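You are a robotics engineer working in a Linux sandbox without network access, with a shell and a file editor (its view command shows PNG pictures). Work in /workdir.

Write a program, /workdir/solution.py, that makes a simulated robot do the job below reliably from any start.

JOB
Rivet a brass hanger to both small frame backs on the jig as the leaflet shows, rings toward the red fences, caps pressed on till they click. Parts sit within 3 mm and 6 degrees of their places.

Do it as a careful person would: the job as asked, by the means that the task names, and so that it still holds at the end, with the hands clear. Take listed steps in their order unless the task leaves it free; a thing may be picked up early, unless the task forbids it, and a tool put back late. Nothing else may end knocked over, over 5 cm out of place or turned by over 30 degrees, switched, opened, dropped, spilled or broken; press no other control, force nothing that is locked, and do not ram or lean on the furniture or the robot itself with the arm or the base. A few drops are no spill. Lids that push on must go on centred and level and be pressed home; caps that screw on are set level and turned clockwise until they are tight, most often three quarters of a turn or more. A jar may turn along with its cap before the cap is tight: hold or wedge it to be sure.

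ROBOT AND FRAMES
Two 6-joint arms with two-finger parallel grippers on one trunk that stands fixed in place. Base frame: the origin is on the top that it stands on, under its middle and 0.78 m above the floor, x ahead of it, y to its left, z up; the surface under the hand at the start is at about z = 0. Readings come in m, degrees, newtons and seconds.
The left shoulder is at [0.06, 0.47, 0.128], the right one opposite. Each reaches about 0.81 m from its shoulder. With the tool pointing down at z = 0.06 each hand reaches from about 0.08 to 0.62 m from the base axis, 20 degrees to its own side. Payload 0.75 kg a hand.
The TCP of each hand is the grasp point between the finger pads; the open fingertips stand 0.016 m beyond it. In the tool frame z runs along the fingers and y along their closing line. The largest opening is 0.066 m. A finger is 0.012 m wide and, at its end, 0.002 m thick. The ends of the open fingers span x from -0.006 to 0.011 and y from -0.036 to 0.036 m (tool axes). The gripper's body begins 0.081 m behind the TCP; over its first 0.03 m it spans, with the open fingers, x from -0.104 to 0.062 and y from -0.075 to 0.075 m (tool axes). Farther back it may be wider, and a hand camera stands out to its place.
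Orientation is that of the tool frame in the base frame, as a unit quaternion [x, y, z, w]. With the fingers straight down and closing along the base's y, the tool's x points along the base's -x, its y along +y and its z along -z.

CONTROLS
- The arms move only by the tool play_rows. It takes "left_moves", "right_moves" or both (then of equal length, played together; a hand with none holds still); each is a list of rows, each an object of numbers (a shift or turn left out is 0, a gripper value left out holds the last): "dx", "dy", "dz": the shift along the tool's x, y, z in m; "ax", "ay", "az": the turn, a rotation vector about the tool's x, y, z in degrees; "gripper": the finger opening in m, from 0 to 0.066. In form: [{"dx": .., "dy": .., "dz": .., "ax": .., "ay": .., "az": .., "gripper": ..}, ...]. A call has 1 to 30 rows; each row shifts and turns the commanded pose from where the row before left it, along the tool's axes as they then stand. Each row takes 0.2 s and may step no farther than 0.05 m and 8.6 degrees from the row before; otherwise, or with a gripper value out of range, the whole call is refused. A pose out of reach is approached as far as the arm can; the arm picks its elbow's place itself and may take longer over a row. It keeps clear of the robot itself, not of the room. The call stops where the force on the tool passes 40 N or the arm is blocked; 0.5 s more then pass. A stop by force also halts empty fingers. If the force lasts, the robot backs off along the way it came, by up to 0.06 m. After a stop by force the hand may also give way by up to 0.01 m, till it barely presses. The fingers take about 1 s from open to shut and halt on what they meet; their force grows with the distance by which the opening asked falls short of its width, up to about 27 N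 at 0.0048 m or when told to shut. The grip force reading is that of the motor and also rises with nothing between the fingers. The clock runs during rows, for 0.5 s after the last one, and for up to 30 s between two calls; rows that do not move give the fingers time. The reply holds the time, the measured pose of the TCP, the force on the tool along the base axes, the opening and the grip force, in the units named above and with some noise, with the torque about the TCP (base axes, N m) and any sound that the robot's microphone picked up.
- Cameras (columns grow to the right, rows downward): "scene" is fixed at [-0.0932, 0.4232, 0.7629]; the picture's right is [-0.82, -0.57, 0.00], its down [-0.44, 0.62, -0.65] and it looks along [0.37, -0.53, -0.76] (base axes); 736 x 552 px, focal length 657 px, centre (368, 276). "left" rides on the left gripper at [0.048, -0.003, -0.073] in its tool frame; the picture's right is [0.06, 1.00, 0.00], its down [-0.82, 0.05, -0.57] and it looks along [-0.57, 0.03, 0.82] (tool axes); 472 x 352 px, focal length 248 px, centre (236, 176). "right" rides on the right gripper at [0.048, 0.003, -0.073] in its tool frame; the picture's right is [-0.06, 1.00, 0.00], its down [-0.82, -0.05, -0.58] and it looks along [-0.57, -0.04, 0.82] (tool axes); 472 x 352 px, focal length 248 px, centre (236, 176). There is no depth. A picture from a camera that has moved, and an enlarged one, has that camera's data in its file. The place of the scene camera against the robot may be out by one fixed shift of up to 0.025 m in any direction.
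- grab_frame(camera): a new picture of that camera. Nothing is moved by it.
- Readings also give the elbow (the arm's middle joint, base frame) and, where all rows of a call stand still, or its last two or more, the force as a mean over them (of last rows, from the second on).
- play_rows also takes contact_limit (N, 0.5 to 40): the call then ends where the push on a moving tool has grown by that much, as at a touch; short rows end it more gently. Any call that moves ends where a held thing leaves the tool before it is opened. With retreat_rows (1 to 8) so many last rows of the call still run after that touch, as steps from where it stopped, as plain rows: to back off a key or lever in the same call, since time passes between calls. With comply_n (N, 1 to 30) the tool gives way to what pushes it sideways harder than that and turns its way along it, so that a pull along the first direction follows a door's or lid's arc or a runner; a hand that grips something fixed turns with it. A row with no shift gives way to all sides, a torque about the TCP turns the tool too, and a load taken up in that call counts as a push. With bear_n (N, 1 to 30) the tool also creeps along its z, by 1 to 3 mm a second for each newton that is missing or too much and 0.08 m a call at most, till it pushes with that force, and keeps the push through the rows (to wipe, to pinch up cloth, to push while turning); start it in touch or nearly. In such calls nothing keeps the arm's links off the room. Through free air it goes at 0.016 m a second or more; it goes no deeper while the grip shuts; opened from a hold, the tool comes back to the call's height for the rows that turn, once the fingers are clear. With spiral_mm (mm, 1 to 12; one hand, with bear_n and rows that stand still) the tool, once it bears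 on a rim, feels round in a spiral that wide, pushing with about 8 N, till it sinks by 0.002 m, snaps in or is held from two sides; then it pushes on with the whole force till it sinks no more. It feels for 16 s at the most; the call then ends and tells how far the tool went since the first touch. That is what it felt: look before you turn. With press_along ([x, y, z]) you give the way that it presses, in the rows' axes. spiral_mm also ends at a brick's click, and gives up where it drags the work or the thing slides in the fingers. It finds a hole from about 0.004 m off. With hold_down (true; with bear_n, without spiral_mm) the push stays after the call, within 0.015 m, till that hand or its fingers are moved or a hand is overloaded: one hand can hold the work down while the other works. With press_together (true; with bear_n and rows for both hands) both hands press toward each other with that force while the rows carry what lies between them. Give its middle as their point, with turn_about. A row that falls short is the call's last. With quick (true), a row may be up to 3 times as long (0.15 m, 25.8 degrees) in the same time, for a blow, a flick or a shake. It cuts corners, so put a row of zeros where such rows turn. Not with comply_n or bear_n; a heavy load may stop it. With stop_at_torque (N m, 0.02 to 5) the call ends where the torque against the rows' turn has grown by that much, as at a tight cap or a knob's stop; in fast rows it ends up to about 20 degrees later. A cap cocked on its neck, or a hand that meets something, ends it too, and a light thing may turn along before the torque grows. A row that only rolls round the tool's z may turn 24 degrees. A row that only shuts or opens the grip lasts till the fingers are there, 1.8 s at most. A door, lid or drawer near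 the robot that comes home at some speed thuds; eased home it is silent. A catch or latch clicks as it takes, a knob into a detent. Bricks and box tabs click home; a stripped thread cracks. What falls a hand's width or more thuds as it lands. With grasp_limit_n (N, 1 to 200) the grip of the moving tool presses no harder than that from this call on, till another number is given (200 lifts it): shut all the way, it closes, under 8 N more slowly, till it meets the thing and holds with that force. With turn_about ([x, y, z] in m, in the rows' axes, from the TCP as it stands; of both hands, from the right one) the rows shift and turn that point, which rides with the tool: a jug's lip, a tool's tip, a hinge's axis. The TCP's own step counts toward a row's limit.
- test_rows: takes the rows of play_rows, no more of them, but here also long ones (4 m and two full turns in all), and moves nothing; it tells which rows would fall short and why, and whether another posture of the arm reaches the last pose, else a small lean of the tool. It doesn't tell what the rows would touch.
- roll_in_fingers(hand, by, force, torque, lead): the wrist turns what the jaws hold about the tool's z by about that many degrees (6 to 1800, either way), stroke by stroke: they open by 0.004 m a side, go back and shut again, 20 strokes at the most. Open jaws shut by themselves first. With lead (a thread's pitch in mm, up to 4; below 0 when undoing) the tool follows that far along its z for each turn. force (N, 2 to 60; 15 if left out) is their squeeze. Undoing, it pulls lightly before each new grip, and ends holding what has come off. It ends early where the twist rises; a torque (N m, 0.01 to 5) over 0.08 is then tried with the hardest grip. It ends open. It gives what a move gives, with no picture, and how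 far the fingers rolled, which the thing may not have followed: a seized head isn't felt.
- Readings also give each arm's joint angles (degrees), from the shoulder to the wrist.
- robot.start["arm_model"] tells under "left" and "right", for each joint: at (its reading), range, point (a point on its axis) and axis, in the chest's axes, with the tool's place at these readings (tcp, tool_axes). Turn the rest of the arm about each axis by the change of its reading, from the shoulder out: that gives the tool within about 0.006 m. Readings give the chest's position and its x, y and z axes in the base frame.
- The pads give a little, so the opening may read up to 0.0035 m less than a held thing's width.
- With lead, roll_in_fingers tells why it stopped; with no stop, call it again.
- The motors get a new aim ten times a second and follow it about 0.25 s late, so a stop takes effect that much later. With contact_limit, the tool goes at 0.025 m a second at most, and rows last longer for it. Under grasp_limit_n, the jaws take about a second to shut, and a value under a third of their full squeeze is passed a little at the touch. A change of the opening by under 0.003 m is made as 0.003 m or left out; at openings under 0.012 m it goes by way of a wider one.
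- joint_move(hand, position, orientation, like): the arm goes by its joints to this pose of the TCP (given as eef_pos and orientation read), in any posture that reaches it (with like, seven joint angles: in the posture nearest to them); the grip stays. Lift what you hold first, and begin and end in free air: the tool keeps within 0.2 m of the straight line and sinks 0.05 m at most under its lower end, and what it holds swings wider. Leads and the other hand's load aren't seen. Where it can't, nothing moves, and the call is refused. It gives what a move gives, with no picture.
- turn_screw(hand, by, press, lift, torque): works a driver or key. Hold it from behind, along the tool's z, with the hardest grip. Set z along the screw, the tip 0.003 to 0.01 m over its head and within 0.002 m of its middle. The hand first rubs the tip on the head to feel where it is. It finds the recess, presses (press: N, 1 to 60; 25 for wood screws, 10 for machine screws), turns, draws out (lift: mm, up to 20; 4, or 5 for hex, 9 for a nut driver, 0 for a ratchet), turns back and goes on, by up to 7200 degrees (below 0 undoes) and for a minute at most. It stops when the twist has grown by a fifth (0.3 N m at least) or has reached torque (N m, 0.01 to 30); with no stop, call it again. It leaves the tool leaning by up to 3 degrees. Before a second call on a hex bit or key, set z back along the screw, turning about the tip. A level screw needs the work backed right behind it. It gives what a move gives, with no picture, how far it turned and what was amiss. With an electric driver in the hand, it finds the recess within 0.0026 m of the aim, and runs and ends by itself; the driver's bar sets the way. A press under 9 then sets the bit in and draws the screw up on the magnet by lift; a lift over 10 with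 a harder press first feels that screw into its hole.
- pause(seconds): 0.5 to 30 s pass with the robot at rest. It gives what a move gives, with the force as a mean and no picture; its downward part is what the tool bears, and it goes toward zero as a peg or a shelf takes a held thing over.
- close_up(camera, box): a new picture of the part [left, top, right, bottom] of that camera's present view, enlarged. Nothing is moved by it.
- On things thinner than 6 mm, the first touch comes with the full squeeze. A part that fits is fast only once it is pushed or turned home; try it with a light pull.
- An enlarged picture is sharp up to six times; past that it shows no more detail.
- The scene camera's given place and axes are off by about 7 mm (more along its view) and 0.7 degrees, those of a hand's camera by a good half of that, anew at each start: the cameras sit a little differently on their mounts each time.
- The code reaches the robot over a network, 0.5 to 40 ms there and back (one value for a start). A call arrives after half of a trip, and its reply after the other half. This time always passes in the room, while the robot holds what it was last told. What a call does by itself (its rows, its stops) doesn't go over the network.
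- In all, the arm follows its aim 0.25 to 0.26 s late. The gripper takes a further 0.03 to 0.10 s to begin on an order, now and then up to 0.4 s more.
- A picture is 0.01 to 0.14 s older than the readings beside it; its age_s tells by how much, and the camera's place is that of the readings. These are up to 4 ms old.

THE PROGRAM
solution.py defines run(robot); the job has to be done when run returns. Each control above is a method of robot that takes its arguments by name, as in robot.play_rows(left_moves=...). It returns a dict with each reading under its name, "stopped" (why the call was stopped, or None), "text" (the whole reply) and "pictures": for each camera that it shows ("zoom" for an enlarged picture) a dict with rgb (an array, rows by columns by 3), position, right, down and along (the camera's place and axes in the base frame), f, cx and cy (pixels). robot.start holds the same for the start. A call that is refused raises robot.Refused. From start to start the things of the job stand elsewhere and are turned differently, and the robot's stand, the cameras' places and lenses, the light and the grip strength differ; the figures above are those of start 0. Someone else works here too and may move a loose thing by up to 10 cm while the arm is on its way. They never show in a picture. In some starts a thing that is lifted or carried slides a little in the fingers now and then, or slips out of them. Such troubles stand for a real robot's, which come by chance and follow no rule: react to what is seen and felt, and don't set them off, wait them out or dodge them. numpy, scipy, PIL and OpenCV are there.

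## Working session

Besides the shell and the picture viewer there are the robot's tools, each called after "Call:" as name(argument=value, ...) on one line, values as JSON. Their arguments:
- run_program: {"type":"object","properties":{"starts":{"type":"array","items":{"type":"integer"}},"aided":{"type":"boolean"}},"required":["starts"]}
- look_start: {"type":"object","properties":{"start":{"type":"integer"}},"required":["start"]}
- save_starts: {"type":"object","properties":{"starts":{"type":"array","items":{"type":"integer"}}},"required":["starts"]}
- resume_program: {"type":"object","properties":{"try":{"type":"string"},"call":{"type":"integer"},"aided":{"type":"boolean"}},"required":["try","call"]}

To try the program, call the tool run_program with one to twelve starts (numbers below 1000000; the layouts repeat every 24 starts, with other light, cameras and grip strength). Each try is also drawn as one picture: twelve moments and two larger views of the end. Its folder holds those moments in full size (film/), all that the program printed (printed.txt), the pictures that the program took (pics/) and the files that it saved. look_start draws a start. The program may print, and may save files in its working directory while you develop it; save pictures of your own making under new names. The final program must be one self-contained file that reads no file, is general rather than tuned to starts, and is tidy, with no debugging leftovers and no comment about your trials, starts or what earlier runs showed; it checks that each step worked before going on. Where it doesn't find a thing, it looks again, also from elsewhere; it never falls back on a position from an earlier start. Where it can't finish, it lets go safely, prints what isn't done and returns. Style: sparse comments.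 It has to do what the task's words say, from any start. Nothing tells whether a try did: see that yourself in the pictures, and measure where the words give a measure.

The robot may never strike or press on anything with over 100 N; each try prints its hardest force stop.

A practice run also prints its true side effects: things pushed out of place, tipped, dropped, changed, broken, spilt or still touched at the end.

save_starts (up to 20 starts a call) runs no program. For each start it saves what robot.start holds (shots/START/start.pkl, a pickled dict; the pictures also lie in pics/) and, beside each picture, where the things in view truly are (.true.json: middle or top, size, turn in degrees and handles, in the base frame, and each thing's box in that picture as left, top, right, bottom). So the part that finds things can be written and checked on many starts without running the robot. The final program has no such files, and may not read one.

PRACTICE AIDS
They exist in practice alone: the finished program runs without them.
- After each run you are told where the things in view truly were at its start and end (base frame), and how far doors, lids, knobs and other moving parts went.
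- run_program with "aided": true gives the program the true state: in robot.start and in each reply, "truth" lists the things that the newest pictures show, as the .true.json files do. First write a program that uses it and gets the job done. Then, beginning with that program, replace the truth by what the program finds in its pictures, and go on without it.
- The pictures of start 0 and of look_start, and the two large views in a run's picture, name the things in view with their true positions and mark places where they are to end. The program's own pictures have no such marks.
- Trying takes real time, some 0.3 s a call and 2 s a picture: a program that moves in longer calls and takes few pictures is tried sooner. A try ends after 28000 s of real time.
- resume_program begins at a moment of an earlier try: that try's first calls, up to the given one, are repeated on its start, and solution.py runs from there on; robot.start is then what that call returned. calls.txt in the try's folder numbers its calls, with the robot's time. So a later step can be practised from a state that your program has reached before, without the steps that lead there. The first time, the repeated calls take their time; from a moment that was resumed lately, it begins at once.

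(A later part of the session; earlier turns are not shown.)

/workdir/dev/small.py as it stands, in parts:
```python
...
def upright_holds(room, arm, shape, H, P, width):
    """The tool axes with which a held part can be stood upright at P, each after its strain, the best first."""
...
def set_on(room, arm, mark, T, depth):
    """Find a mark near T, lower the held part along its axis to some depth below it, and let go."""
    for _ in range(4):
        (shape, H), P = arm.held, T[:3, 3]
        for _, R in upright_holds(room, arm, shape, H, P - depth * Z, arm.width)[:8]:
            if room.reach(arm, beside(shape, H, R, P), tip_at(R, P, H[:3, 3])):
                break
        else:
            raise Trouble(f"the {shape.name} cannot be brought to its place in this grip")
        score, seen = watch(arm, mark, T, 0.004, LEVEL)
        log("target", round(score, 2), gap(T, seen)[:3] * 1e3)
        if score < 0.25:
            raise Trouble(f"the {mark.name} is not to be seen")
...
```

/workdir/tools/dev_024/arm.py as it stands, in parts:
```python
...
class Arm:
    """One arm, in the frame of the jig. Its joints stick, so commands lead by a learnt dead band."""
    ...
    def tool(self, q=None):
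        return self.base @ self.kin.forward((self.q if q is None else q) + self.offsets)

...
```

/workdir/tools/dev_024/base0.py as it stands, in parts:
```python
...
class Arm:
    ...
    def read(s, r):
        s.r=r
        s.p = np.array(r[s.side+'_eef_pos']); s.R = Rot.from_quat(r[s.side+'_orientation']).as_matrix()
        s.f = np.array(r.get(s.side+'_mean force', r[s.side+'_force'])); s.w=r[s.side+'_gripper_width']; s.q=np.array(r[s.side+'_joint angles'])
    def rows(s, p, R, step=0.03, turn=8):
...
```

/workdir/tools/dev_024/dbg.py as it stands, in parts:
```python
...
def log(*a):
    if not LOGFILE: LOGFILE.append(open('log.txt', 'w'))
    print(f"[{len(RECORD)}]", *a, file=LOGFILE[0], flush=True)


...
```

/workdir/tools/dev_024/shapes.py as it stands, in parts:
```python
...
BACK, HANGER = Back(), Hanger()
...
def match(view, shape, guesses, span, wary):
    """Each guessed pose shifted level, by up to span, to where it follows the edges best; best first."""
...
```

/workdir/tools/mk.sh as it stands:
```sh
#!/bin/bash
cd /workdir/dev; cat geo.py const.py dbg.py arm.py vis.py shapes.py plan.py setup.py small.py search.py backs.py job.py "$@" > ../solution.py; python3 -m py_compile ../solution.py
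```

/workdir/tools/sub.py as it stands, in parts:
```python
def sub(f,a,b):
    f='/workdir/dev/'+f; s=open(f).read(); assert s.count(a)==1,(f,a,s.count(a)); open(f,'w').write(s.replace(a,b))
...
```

```bash
cd /workdir; cat tools/lg.sh; ls runs | sed 's/_.*//' | sort | uniq -c | tr '\n' ' '; echo; grep -h "REPLY" runs/02[0-5]_*/log.txt | sed 's/^\[[0-9]*\] //' | cut -c1-120 | sort | uniq -c; echo; for d in runs/02[2-5]_*; do grep -h "TROUBLE" $d/log.txt | sed "s|^|$(basename $d) |" | cut -c1-150; done
```

```text
#!/bin/bash
r=$1; shift
for s in "$@"; do echo "== $s"; grep -v "sight \|resync\|offsets\|skip\|^  File\|^    \|^Traceback\|^$" /workdir/runs/${r}_start$s/log.txt | cut -c1-200; done
      1 002       1 004       1 005       2 006       1 007       1 008       1 009       1 010       1 011       1 012       1 013       4 014       4 015       6 016       3 017       4 018       4 019       3 020       8 021       6 022      12 023      12 024      12 025 
     78 REPLY None snap
      1 REPLY stopped in row 3 (left hand): the held thing left the tool; the commanded pose is now the measured one None
      1 REPLY stopped in row 3 (right hand): the force on the tool passed its limit at 48 N (the readings are from after the sto
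      1 REPLY stopped in row 4 (right hand): the force on the tool passed its limit at 51 N (the readings are from after the sto
      2 REPLY stopped in row 5 (left hand): the force on the tool passed its limit at 40 N (the readings are from after the stop
      1 REPLY stopped in row 5 (right hand): the force on the tool passed its limit at 41 N (the readings are from after the sto
      2 REPLY stopped in row 6 (left hand): the force on the tool passed its limit at 40 N (the readings are from after the stop
      1 REPLY stopped in row 7 (left hand): the force on the tool passed its limit at 40 N (the readings are from after the stop
      1 REPLY stopped in row 8 (left hand): the force on the tool passed its limit at 40 N (the readings are from after the stop

022_start0 [310] TROUBLE the end of the frame back is out of reach ['set_back', 'take_back']
022_start0 [345] TROUBLE the end of the frame back is out of reach ['set_back', 'take_back']
022_start0 [380] TROUBLE the end of the frame back is out of reach ['set_back', 'take_back']
022_start0 [415] TROUBLE the end of the frame back is out of reach ['set_back', 'take_back']
022_start0 [450] TROUBLE the end of the frame back is out of reach ['set_back', 'take_back']
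022_start0 [487] TROUBLE the end of the frame back is out of reach ['set_back', 'take_back']
022_start17 [404] TROUBLE the cap is no longer where it was ['set_cap', 'fetch', 'pick']
022_start20 [74] TROUBLE the rivet is no longer where it was ['set_rivet', 'fetch', 'pick']
022_start20 [146] TROUBLE the fingers missed the rivet ['set_rivet', 'fetch', 'pick']
022_start20 [170] TROUBLE the fingers missed the rivet ['set_rivet', 'fetch', 'pick']
022_start20 [194] TROUBLE the fingers missed the rivet ['set_rivet', 'fetch', 'pick']
022_start20 [218] TROUBLE the fingers missed the rivet ['set_rivet', 'fetch', 'pick']
022_start20 [242] TROUBLE the fingers missed the rivet ['set_rivet', 'fetch', 'pick']
022_start20 [266] TROUBLE the fingers missed the rivet ['set_rivet', 'fetch', 'pick']
022_start3 [244] TROUBLE the end of the frame back is out of reach ['set_back', 'take_back']
023_start10 [176] TROUBLE the rivet is no longer where it was ['set_rivet', 'fetch', 'pick']
023_start10 [554] TROUBLE no rivet is to be found ['set_rivet', 'fetch', 'seek', 'find']
023_start10 [909] TROUBLE no rivet is to be found ['set_rivet', 'fetch', 'seek', 'find']
023_start10 [1270] TROUBLE no rivet is to be found ['set_rivet', 'fetch', 'seek', 'find']
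023_start10 [1647] TROUBLE no rivet is to be found ['set_rivet', 'fetch', 'seek', 'find']
023_start10 [2024] TROUBLE no rivet is to be found ['set_rivet', 'fetch', 'seek', 'find']
023_start12 [139] TROUBLE no clear way for the left hand ['set_rivet', 'set_on', 'travel']
023_start12 [336] TROUBLE no clear way for the left hand ['set_hanger', 'set_on', 'travel']
023_start12 [374] TROUBLE the hanger cannot be brought to the rivet in this grip ['set_hanger']
023_start12 [408] TROUBLE the hanger cannot be brought to the rivet in this grip ['set_hanger']
023_start12 [445] TROUBLE the hanger cannot be brought to the rivet in this grip ['set_hanger']
023_start12 [482] TROUBLE the hanger cannot be brought to the rivet in this grip ['set_hanger']
023_start12 [519] TROUBLE the hanger cannot be brought to the rivet in this grip ['set_hanger']
023_start13 [73] TROUBLE the rivet is no longer where it was ['set_rivet', 'fetch', 'pick']
023_start13 [604] TROUBLE no rivet is to be found ['set_rivet', 'fetch', 'seek', 'find']
023_start13 [940] TROUBLE no rivet is to be found ['set_rivet', 'fetch', 'seek', 'find']
023_start13 [1295] TROUBLE no rivet is to be found ['set_rivet', 'fetch', 'seek', 'find']
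023_start13 [1635] TROUBLE no rivet is to be found ['set_rivet', 'fetch', 'seek', 'find']
023_start13 [1977] TROUBLE no rivet is to be found ['set_rivet', 'fetch', 'seek', 'find']
023_start13 [2189] TROUBLE the rivet is out of reach ['set_rivet', 'fetch', 'pick']
023_start16 [75] TROUBLE the rivet is no longer where it was ['set_rivet', 'fetch', 'pick']
023_start20 [443] TROUBLE the left arm was stopped: stopped in row 8 (left hand): the force on the tool passed its limit at 40 N (the readings are fro
023_start20 [478] TROUBLE the left arm was stopped: stopped in row 7 (left hand): the force on the tool passed its limit at 40 N (the readings are fro
023_start20 [512] TROUBLE the left arm was stopped: stopped in row 6 (left hand): the force on the tool passed its limit at 40 N (the readings are fro
023_start20 [548] TROUBLE the left arm was stopped: stopped in row 6 (left hand): the force on the tool passed its limit at 40 N (the readings are fro
023_start20 [586] TROUBLE the left arm was stopped: stopped in row 5 (left hand): the force on the tool passed its limit at 40 N (the readings are fro
023_start20 [623] TROUBLE the left arm was stopped: stopped in row 5 (left hand): the force on the tool passed its limit at 40 N (the readings are fro
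023_start8 [146] TROUBLE the fingers missed the rivet ['set_rivet', 'fetch', 'pick']
023_start8 [450] TROUBLE the cap is out of reach ['set_cap', 'fetch', 'pick']
024_start10 [120] TROUBLE the rivet is no longer where it was ['set_rivet', 'fetch', 'pick']
024_start12 [127] TROUBLE no clear way for the left hand ['set_rivet', 'set_on', 'travel']
024_start15 [436] TROUBLE the cap does not go on ['set_cap', 'set_on']
024_start15 [886] TROUBLE the cap is no longer where it was ['set_cap', 'fetch', 'pick']
024_start15 [925] TROUBLE the cap is no longer where it was ['set_cap', 'fetch', 'pick']
024_start15 [964] TROUBLE the cap is no longer where it was ['set_cap', 'fetch', 'pick']
024_start2 [157] TROUBLE the rivet is no longer where it was ['set_rivet', 'fetch', 'pick']
024_start2 [541] TROUBLE the cap is no longer where it was ['set_cap', 'fetch', 'pick']
024_start20 [74] TROUBLE the rivet is no longer where it was ['set_rivet', 'fetch', 'pick']
024_start20 [1306] TROUBLE no cap is to be found ['set_cap', 'fetch', 'seek']
024_start20 [2118] TROUBLE no cap is to be found ['set_cap', 'fetch', 'seek']
024_start20 [2215] TROUBLE the fingers missed the cap ['set_cap', 'fetch', 'pick']
024_start4 [345] TROUBLE the hanger does not go on ['set_hanger', 'set_on']
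025_start27 [321] TROUBLE the hanger cannot be brought to its place in this grip ['set_hanger', 'set_on']
025_start44 [467] TROUBLE the cap is out of reach ['set_cap', 'fetch', 'pick']
```

```bash
cd /workdir; python3 - <<'E'
import glob,re
for d in sorted(glob.glob('runs/02[3-5]_*')):
    L=open(d+'/log.txt').read().splitlines()
    for a,b in zip(L,L[1:]):
        m=re.match(r'\[(\d+)\] in hand \[(.*?)\] (\S+) \[(.*?)\]',b)
        if m and ' at [' not in a:
            v=[float(x) for x in m[4].split()]
            if max(map(abs,v))>1.0: print(d[5:],b[:130],'|',a[:30])
        m=re.match(r'\[(\d+)\] held (\S+) (\S+) \[(.*?)\] \[(.*?)\]',b)
        if m:
            v=[float(x) for x in m[4].split()]
            if max(map(abs,v))>(4 if ' in [' in a else 1): print(d[5:],b[:130],'|',a[:30])
E
```

```text
023_start10 [2083] held 0.78 0.94 [ 6.    2.91 -1.97] [-0.8   8.17  1.47] hole [ 45.84 -63.34  73.28] | [2077] in [-1.12  0.82  0.17] 
023_start20 [245] held 0.7 0.91 [ 6.74 -5.75 -1.51] [-1.29  7.44 -3.28] hole [ 47.69 -75.51  74.3 ] | [239] in [-0.92  0.64  0.44] [
023_start5 [252] held 0.8 0.93 [ 8.76  4.16 -1.87] [0.02 7.9  3.24] hole [ 46.82 -56.5   74.16] | [246] in [-1.21  0.86  0.91] [
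024_start10 [633] held 0.73 0.93 [ 6.76  0.86 -1.37] [-0.54  8.29  0.27] hole [ 47.22 -64.87  72.97] | [627] in [-1.09  0.17  0.63] [
024_start23 [295] held 0.73 0.92 [ 4.72 -8.18 -1.02] [-0.34  8.07  2.15] hole [ 43.82 -71.11  73.28] | [289] in [-0.06  0.14  1.84] [
025_start24 [85] in hand [0.25] 0.0151 [-0.15 -3.76 -0.11] 90 rivet z29 t110 d3 29 | [83] in hand [0.14] 0.0151 [-0
025_start24 [106] in hand [0.31] 0.0049 [-0.09  1.07 -0.08] 110 rivet z56 t110 d1 80 | [104] in hand [0.42] 0.0049 [-
025_start24 [171] in hand [0.29] 0.0047 [3.46 2.66 3.39] 110 rivet z5 t110 d4 27 | [169] in hand [0.37] 0.0047 [ 
025_start27 [79] in hand [0.01] 0.005 [ 3.39 -0.21  1.59] 0 rivet z33 t0 d3 33 | [77] in hand [0.] 0.005 [ 3.74
025_start27 [84] in hand [-0.] 0.005 [2.86 2.3  1.37] 1 rivet z67 t1 d3 68 | [83] target 0.8 [ 0.44 -0.3  -
025_start27 [241] held 0.74 0.9 [ 7.08  3.8  -2.03] [0.01 7.88 2.33] hole [ 47.53 -59.68  72.97] | [235] in [-0.6   0.09  1.01] [
025_start28 [115] in hand [0.23] 0.0049 [1.07 0.15 0.  ] 0 rivet z42 t0 d0 42 | [113] in hand [0.09] 0.0049 [-
025_start28 [120] in hand [0.24] 0.0049 [1.05 0.15 0.01] 1 rivet z86 t1 d1 72 | [119] target 0.75 [0.21 0.16 0
025_start35 [202] in hand [0.26] 0.0049 [3.22 2.25 3.36] 110 rivet z56 t110 d2 56 | [201] REPLY stopped in row 3 (
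025_start35 [204] in hand [0.29] 0.0049 [3.15 2.29 3.35] 111 rivet z89 t111 d2 89 | [202] in hand [0.26] 0.0049 [3
```

```bash
cd /workdir; tools/lg.sh 025 35 | awk -F'[][]' '$2>=185 && $2<=240' | cut -c1-190; tools/lg.sh 025 27 | awk -F'[][]' '$2>=66 && $2<=100' | cut -c1-190; tools/lg.sh 025 24 | awk -F'[][]' '$2>=72 && $2<=200' | grep -v "identify.* -$" | cut -c1-190
```

```text
[188] poise 1 [0.01 0.01 0.56] elbow 78
[189] aright 105 [0.   0.2  0.06] [ 0.43  0.02 -0.02]
[194] identify rivet [0.32 0.32 0.18] [  0.34 205.18  55.74] 110 89 rivet z56 t110 d0
[194] found [  0.34 205.18  55.74] 110
[198] pick left rivet 110 89 45 False 17 [ 0.  0. -0.] seen 0.39 [-0.59 -0.24  0.04]
[199] poise 0 [ 0.04 -0.04  0.44] elbow 133
[200] at [ 0.17 -2.26  1.04]
[201] REPLY stopped in row 3 (left hand): the held thing left the tool; the commanded pose is now the measured one None
[202] in hand [0.26] 0.0049 [3.22 2.25 3.36] 110 rivet z56 t110 d2 56
[204] in hand [0.29] 0.0049 [3.15 2.29 3.35] 111 rivet z89 t111 d2 89
[208] poise 0 [0.26 0.16 0.58] elbow 62
[209] aright 4 [-0.03 -0.06  0.05] [ 0.79 -0.84  3.13]
[214] identify rivet [0.43 0.43 0.16] [-23.43 -65.37  55.25] 0 -162 rivet z55 t0 d1
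[214] found [-23.43 -65.37  55.25] 0
[217] pick left rivet 0 -75 25 False 17 [ 0. -0.  0.] seen 0.44 [-0.17 -0.92 -0.58]
[219] poise 1 [-0.31  0.34  1.14] elbow 56
[220] at [ 0.52 -0.18 -0.01]
[222] in hand [0.4] 0.0049 [-0.53  0.26  0.18] 0 rivet z56 t0 d2 55
[224] in hand [0.42] 0.0049 [ 0.03  0.08 -0.09] 1 rivet z78 t1 d1 77
[227] target 0.79 [ 0.32 -0.25  0.06]
[228] in hand [0.52] 0.0049 [ 0.05 -0.06 -0.09] 0 rivet z75 t0 d1 74
[231] poise 1 [-0.    0.19  0.37] elbow 89
[232] down 0.7 [ 0.16 -0.72 -2.32] 1 [-3.09  4.99  0.23]
[237] inspect rivet 0.75 [-0.15  0.52  0.09] [-0.21 -0.25  0.  ]
[237] ----- set_back 1
[67] identify rivet [0.64 0.64 0.26] [ -76.34 -358.16    7.23] 0 108 rivet z7 t0 d1
[70] identify rivet [0.78 0.78 0.29] [ -76.45 -358.48    7.25] 0 -155 rivet z7 t0 d1
[70] found [ -76.45 -358.48    7.25] 0
[73] pick right rivet 0 -15 25 False 17 [ 0. -0.  0.] seen 0.63 [-0.43 -0.28  0.1 ]
[74] poise 0 [ 0.02 -0.36 -0.85] elbow 144
[75] at [-0.8  -0.11  0.2 ]
[77] in hand [0.] 0.005 [ 3.74 -4.24  1.76] 0 rivet z7 t0 d6 7
[79] in hand [0.01] 0.005 [ 3.39 -0.21  1.59] 0 rivet z33 t0 d3 33
[83] target 0.8 [ 0.44 -0.3  -0.  ]
[84] in hand [-0.] 0.005 [2.86 2.3  1.37] 1 rivet z67 t1 d3 68
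[88] poise 2 [ 0.04 -0.4   0.41] elbow 67
[89] down 1.9 [ 0.18  0.64 -1.05] 1 [-5.67 -8.23  2.06]
[94] inspect rivet 0.81 [0.96 0.34 0.19] [ 0.16 -0.2  -0.  ]
[94] ----- set_rivet 1
[99] survey left [ 57.14 286.22 248.33] -180
[74] identify rivet [0.46 0.46 0.17] [-101.61 -367.72    4.7 ] 110 -92 rivet z5 t110 d2
[74] found [-101.61 -367.72    4.7 ] 110
[78] pick right rivet 110 -2 40 True 26 [ 0. -0.  0.] seen 0.28 [ 1.14 -0.4   0.05]
[80] poise 1 [ 0.08 -0.35  0.02] elbow 141
[81] at [-0.38  0.14  0.03]
[83] in hand [0.14] 0.0151 [-0.14 -1.83 -0.1 ] 90 rivet z5 t110 d2 5
[85] in hand [0.25] 0.0151 [-0.15 -3.76 -0.11] 90 rivet z29 t110 d3 29
[89] poise 0 [ 0.26 -0.64 -0.22] elbow 121
[90] aright 90 [-0.   -0.21  0.06] [0.28 0.17 0.27]
[96] identify rivet [0.34 0.34 0.11] [   1.31 -203.67   55.79] 110 39 rivet z73 t108 d1
[96] found [   1.31 -203.67   55.79] 110
[99] pick right rivet 110 39 45 False 17 [ 0.  0. -0.] seen 0.42 [-0.39 -0.45  0.05]
[101] poise 1 [ 0.18 -0.42  0.63] elbow 92
[102] at [0.4  0.3  1.17]
[104] in hand [0.42] 0.0049 [-0.21 -0.11 -0.2 ] 110 rivet z56 t110 d1 56
[106] in hand [0.31] 0.0049 [-0.09  1.07 -0.08] 110 rivet z56 t110 d1 80
[110] poise 0 [-0.74  0.27  0.  ] elbow 72
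[111] aright 5 [-0.03  0.06  0.05] [-0.23  0.29 -0.07]
[117] identify rivet [0.41 0.41 0.12] [-23.77  64.38  55.21] 0 -173 rivet z55 t0 d1
[117] found [-23.77  64.38  55.21] 0
[120] pick right rivet 0 75 0 False 17 [ 0.  0. -0.] seen 0.55 [ 0.    0.38 -0.6 ]
[122] poise 1 [ 0.15 -0.15  1.27] elbow 67
[123] at [-0.27  0.65 -0.21]
[125] in hand [0.26] 0.0047 [-0.14 -0.06  0.  ] 0 rivet z55 t0 d0 55
[127] in hand [0.44] 0.0047 [0.37 0.19 0.  ] 0 rivet z78 t0 d0 77
[130] target 0.79 [-0.04 -0.33  0.03]
[131] in hand [0.47] 0.0047 [-0.23 -0.17 -0.01] 1 rivet z75 t1 d0 75
[136] poise 3 [ 0.54 -0.04  0.29] elbow 93
[137] down 0.4 [ 0.51 -0.25 -2.62] 1 [-4.56 -6.52 -0.18]
[142] inspect rivet 0.75 [ 0.1  -0.4   0.02] [ 0.13 -0.26 -0.  ]
[142] ----- set_rivet 1
[147] survey left [ 58.66 287.42 247.12] -179
[150] identify rivet [0.31 0.31 0.19] [-168.14  237.45    4.71] 110 -179 rivet z5 t110 d4
[160] identify rivet [0.29 0.29 0.13] [-167.76  236.6     4.75] 110 -177 rivet z5 t110 d0
[160] found [-167.76  236.6     4.75] 110
[164] pick left rivet 110 -177 45 False 17 [-0. -0.  0.] seen 0.41 [-0.42 -0.21 -0.  ]
[166] poise 1 [ 0.09 -0.12 -1.02] elbow 128
[167] at [ 0.32 -0.8   0.9 ]
[169] in hand [0.37] 0.0047 [ 0.05 -2.51  0.06] 110 rivet z5 t110 d3 5
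[171] in hand [0.29] 0.0047 [3.46 2.66 3.39] 110 rivet z5 t110 d4 27
[175] poise 0 [-0.51 -0.54  0.07] elbow 118
[176] aright 5 [0.   0.2  0.05] [-0.63 -0.38 -0.03]
[182] identify rivet [0.77 0.77 0.29] [  0.43 204.93  58.25] 0 139 rivet z72 t4 d1
[182] found [  0.43 204.93  58.25] 0
[185] pick left rivet 0 -60 0 False 17 [ 0. -0.  0.] seen 0.72 [ 0.09 -0.07  0.11]
[187] poise 1 [ 0.35 -0.05  1.16] elbow 102
[188] at [0.21 0.56 0.38]
[190] in hand [0.32] 0.0047 [ 0.02  0.06 -0.  ] 0 rivet z58 t0 d1 58
[192] in hand [0.45] 0.0047 [ 0.04  0.18 -0.  ] 0 rivet z82 t0 d0 82
[195] target 0.74 [ 0.07 -0.27  0.03]
[196] in hand [0.37] 0.0047 [-0.02 -0.1  -0.  ] 0 rivet z70 t1 d1 70
```

```bash
cd /workdir; OMP_NUM_THREADS=1 python3 tools/watch.py 025_start27:73:84; cat tools/watch.py
```

```text
5
import os; os.environ['MODS']=os.environ.get('MODS','geo const arm vis shapes plan small backs search')
exec(open('/workdir/tools/lib.py').read())
S={getattr(v,'name',None):v for v in list(globals().values()) if hasattr(v,'edges') and not isinstance(v,type)}
ims=[]
for a in sys.argv[1:]:
    run,*rng=a.split(':'); lo,hi=(map(int,rng) if rng else (0,9999))
    for n,k,t in unpickle(f'/workdir/runs/{run}/kept.pkl'):
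        if k in('watch','side') and lo<=n<=hi:
            d,e=t; v=kview(run,n,d); name,T,sc=e or (0,0,0)
            im=draw(v,[(S[name] if name in S else Ring(name)).edges(T,v.T[:3,3])] if e else [],1)
            cv2.putText(im,f'{run[4:]} {n} {sc:.2f}',(5,20),0,.7,(255,255,255),2); ims.append(im)
print(len(ims)); sheet(ims[:20],cols=4,w=440)
```

View /tmp/a.png

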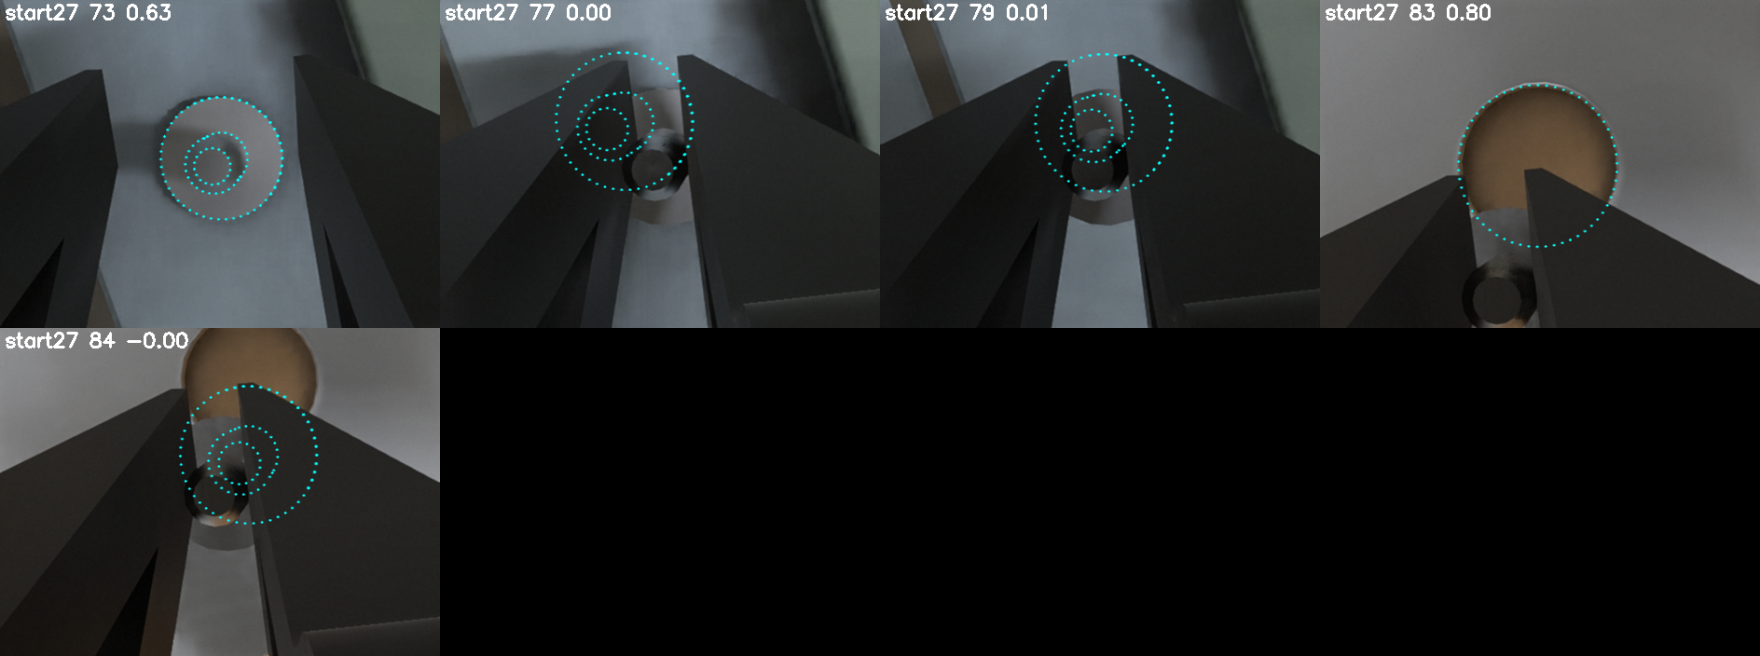

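```bash
cd /workdir; cp -r dev tools/dev_025; python3 - <<'E'
exec(open('tools/sub.py').read())
sub('small.py',"upright_holds(room, arm, shape, H, P - depth * Z, arm.width)[:8]","upright_holds(room, arm, shape, H, P - (depth - 0.002 * (shape is HANGER)) * Z, arm.width)[:8]")
E
cat > dev/inject.py <<'E'


_play = Arm.play
PLAN = {}
def _inject(self, rows, **options):
    if not PLAN:
        rng = np.random.default_rng(int(abs(np.sum(self.robot.start["left_eef_pos"]) + np.sum(self.robot.start["right_force"])) * 1e4))
        PLAN.update({"frame back": [rng.integers(2), rng.uniform(0.05, 0.9)], "hanger": [rng.integers(2), rng.uniform(0.05, 0.9)]})
        if rng.uniform() < 0.5:
            PLAN.update({"frame back": [9, 0], "rivet": [rng.integers(2), rng.uniform(0.05, 0.9)], "cap": [rng.integers(2), rng.uniform(0.05, 0.9)]})
        log("PLAN", PLAN)
    name = self.held[0].name if self.held else None
    far = np.linalg.norm([[r.get(k, 0) for k in ("dx", "dy", "dz")] for r in rows], axis=1).sum()
    if name in PLAN and far > 0.06:
        PLAN[name][0] -= 1
        if PLAN[name][0] == -1:
            n = max(1, int(PLAN[name][1] * (len(rows) - 4)))
            _play(self, rows[:n], **options)
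            log("INJECT", name, (self.tool() @ self.held[1])[:3, 3] * 1e3)
            _play(self, [{"gripper": float(self.width + 0.012)}, {}] + [{"dz": -0.025}] * (name == "frame back") + [{}] * 2)
            reply = dict(_play(self, [{"gripper": 0.0}, {}, {}]))
            reply["stopped"] = "the held thing left the tool"
            return reply
    return _play(self, rows, **options)
Arm.play = _inject
E
tools/mk.sh inject.py; cat tools/mock.py | head -60
```

```text
"""Smoke test: perfect arms, vision returns what is expected."""
import sys,os,pickle,json,glob,time
os.makedirs('/tmp/mock',exist_ok=True); os.chdir('/tmp/mock')
exec(compile(open('/workdir/solution.py').read(),'/workdir/solution.py','exec'))
st=int(sys.argv[1]); JX=0.335 if st in(7,9,12,19) else 0.285
class Mock:
    class Refused(Exception): pass
    def __init__(s):
        s.start=pickle.load(open(f'/workdir/shots/{st}/start.pkl','rb')); s.state=dict(s.start); s.k={};s.q={}
        things={}
        for f in glob.glob(f'/workdir/shots/{st}/pics/*.true.json'):
            d=json.load(open(f))
            for o in (d if isinstance(d,list) else d['things']): things[o['name'],tuple(o['centre'])]=o
        s.start['truth']=s.state['truth']=list(things.values())
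        for side in ('left','right'):
            a=Arm(s,side); s.k[side]=a.kin; s.q[side]=a.q
    def play_rows(s,**k):
        for side in s.k:
            rows=k.get(side+'_moves')
            if not rows: continue
            assert len(rows)<=30
            kin=s.k[side]; T=kin.forward(s.q[side])
            for r in rows:
                T=T@nudge(np.r_[[r.get(n,0) for n in('dx','dy','dz')],np.radians([r.get(n,0) for n in('ax','ay','az')])])
                s.q[side]=kin.inverse(T,s.q[side])
                if 'gripper' in r:
                    assert 0<=r['gripper']<=.066
                    s.state[side+'_gripper_width']=r['gripper'] or G[0]-0.001
            j=np.zeros(7); j[kin.used]=np.degrees(s.q[side])
            s.state.update({side+'_joint angles':j,side+'_eef_pos':T[:3,3],side+'_orientation':Rotation.from_matrix(T[:3,:3]).as_quat()})
        return dict(s.state,stopped=None,text='',heard='snap' if CL[0] else None)
    def test_rows(s,**k): return dict(text='every row is in reach')
    def pause(s,**k): return dict(s.state,stopped=None,text='')
    def grab_frame(s,camera): return s.start
    def close_up(s,camera,box): return dict(pictures=dict(zoom=s.start['pictures'][camera]))
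G=[0]; CL=[0]; HEAD={1:0,-1:180}
_g=girth
def girth(*a): G[0]=_g(*a); return G[0]
_t=take_back
def take_back(*a): G[0]=0.003; return _t(*a)
_p=Arm.press
def press(s,*a): CL[0]=1; r=_p(s,*a); CL[0]=0; return r
Arm.press=press
def recognise(view,shape,guesses,span,spread=None,wary=0):
    up=[T for T in guesses if T[2,2]>.99]
    return 0.8,(up or guesses)[len(up)//2 if shape is BACK else 0]
fit_outline=lambda arm,view,T:(0.9,T)
sight_jig=lambda *a:True
likeness=lambda v,s,T,sc:sc
USED=[]
def seek(room,shape,side):
    jig=vec(JX,-0.06,0); l=[o for o in TR if o['name']=={'rivet':'press rivet','cap':'rivet cap'}[shape.name] and o['centre'] not in USED]
    o=max(l,key=lambda o:side*o['centre'][1]) if l else dict(centre=jig+(-0.1 if shape is RIVET else 0.11,side*0.27,0.019),tilt=0,yaw=0)
    USED.append(list(o['centre'])); P=o['centre']-jig; P[2]=0.012 if P[2]>0.012 else 0 if P[2]>0.003 else -0.007
    return shifted(shape.resting(turn(Z,o['yaw'])@turn(Y,0 if o['tilt']<20 else 180 if o['tilt']>160 else shape.lying)),P)
_s=see_back
def see_back(room,arm): _s(room,arm); T=pose(turn(Z,HEAD[arm.sign]),(0,arm.sign*STAND_Y,ANVIL_Z)); room.loose['back',arm.sign]=slab(T); return T
_w=swing_back
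def swing_back(room,arm,T,goal,angle): _w(room,arm,T,goal,angle); HEAD[arm.sign]+=angle
def prepare(room):
```

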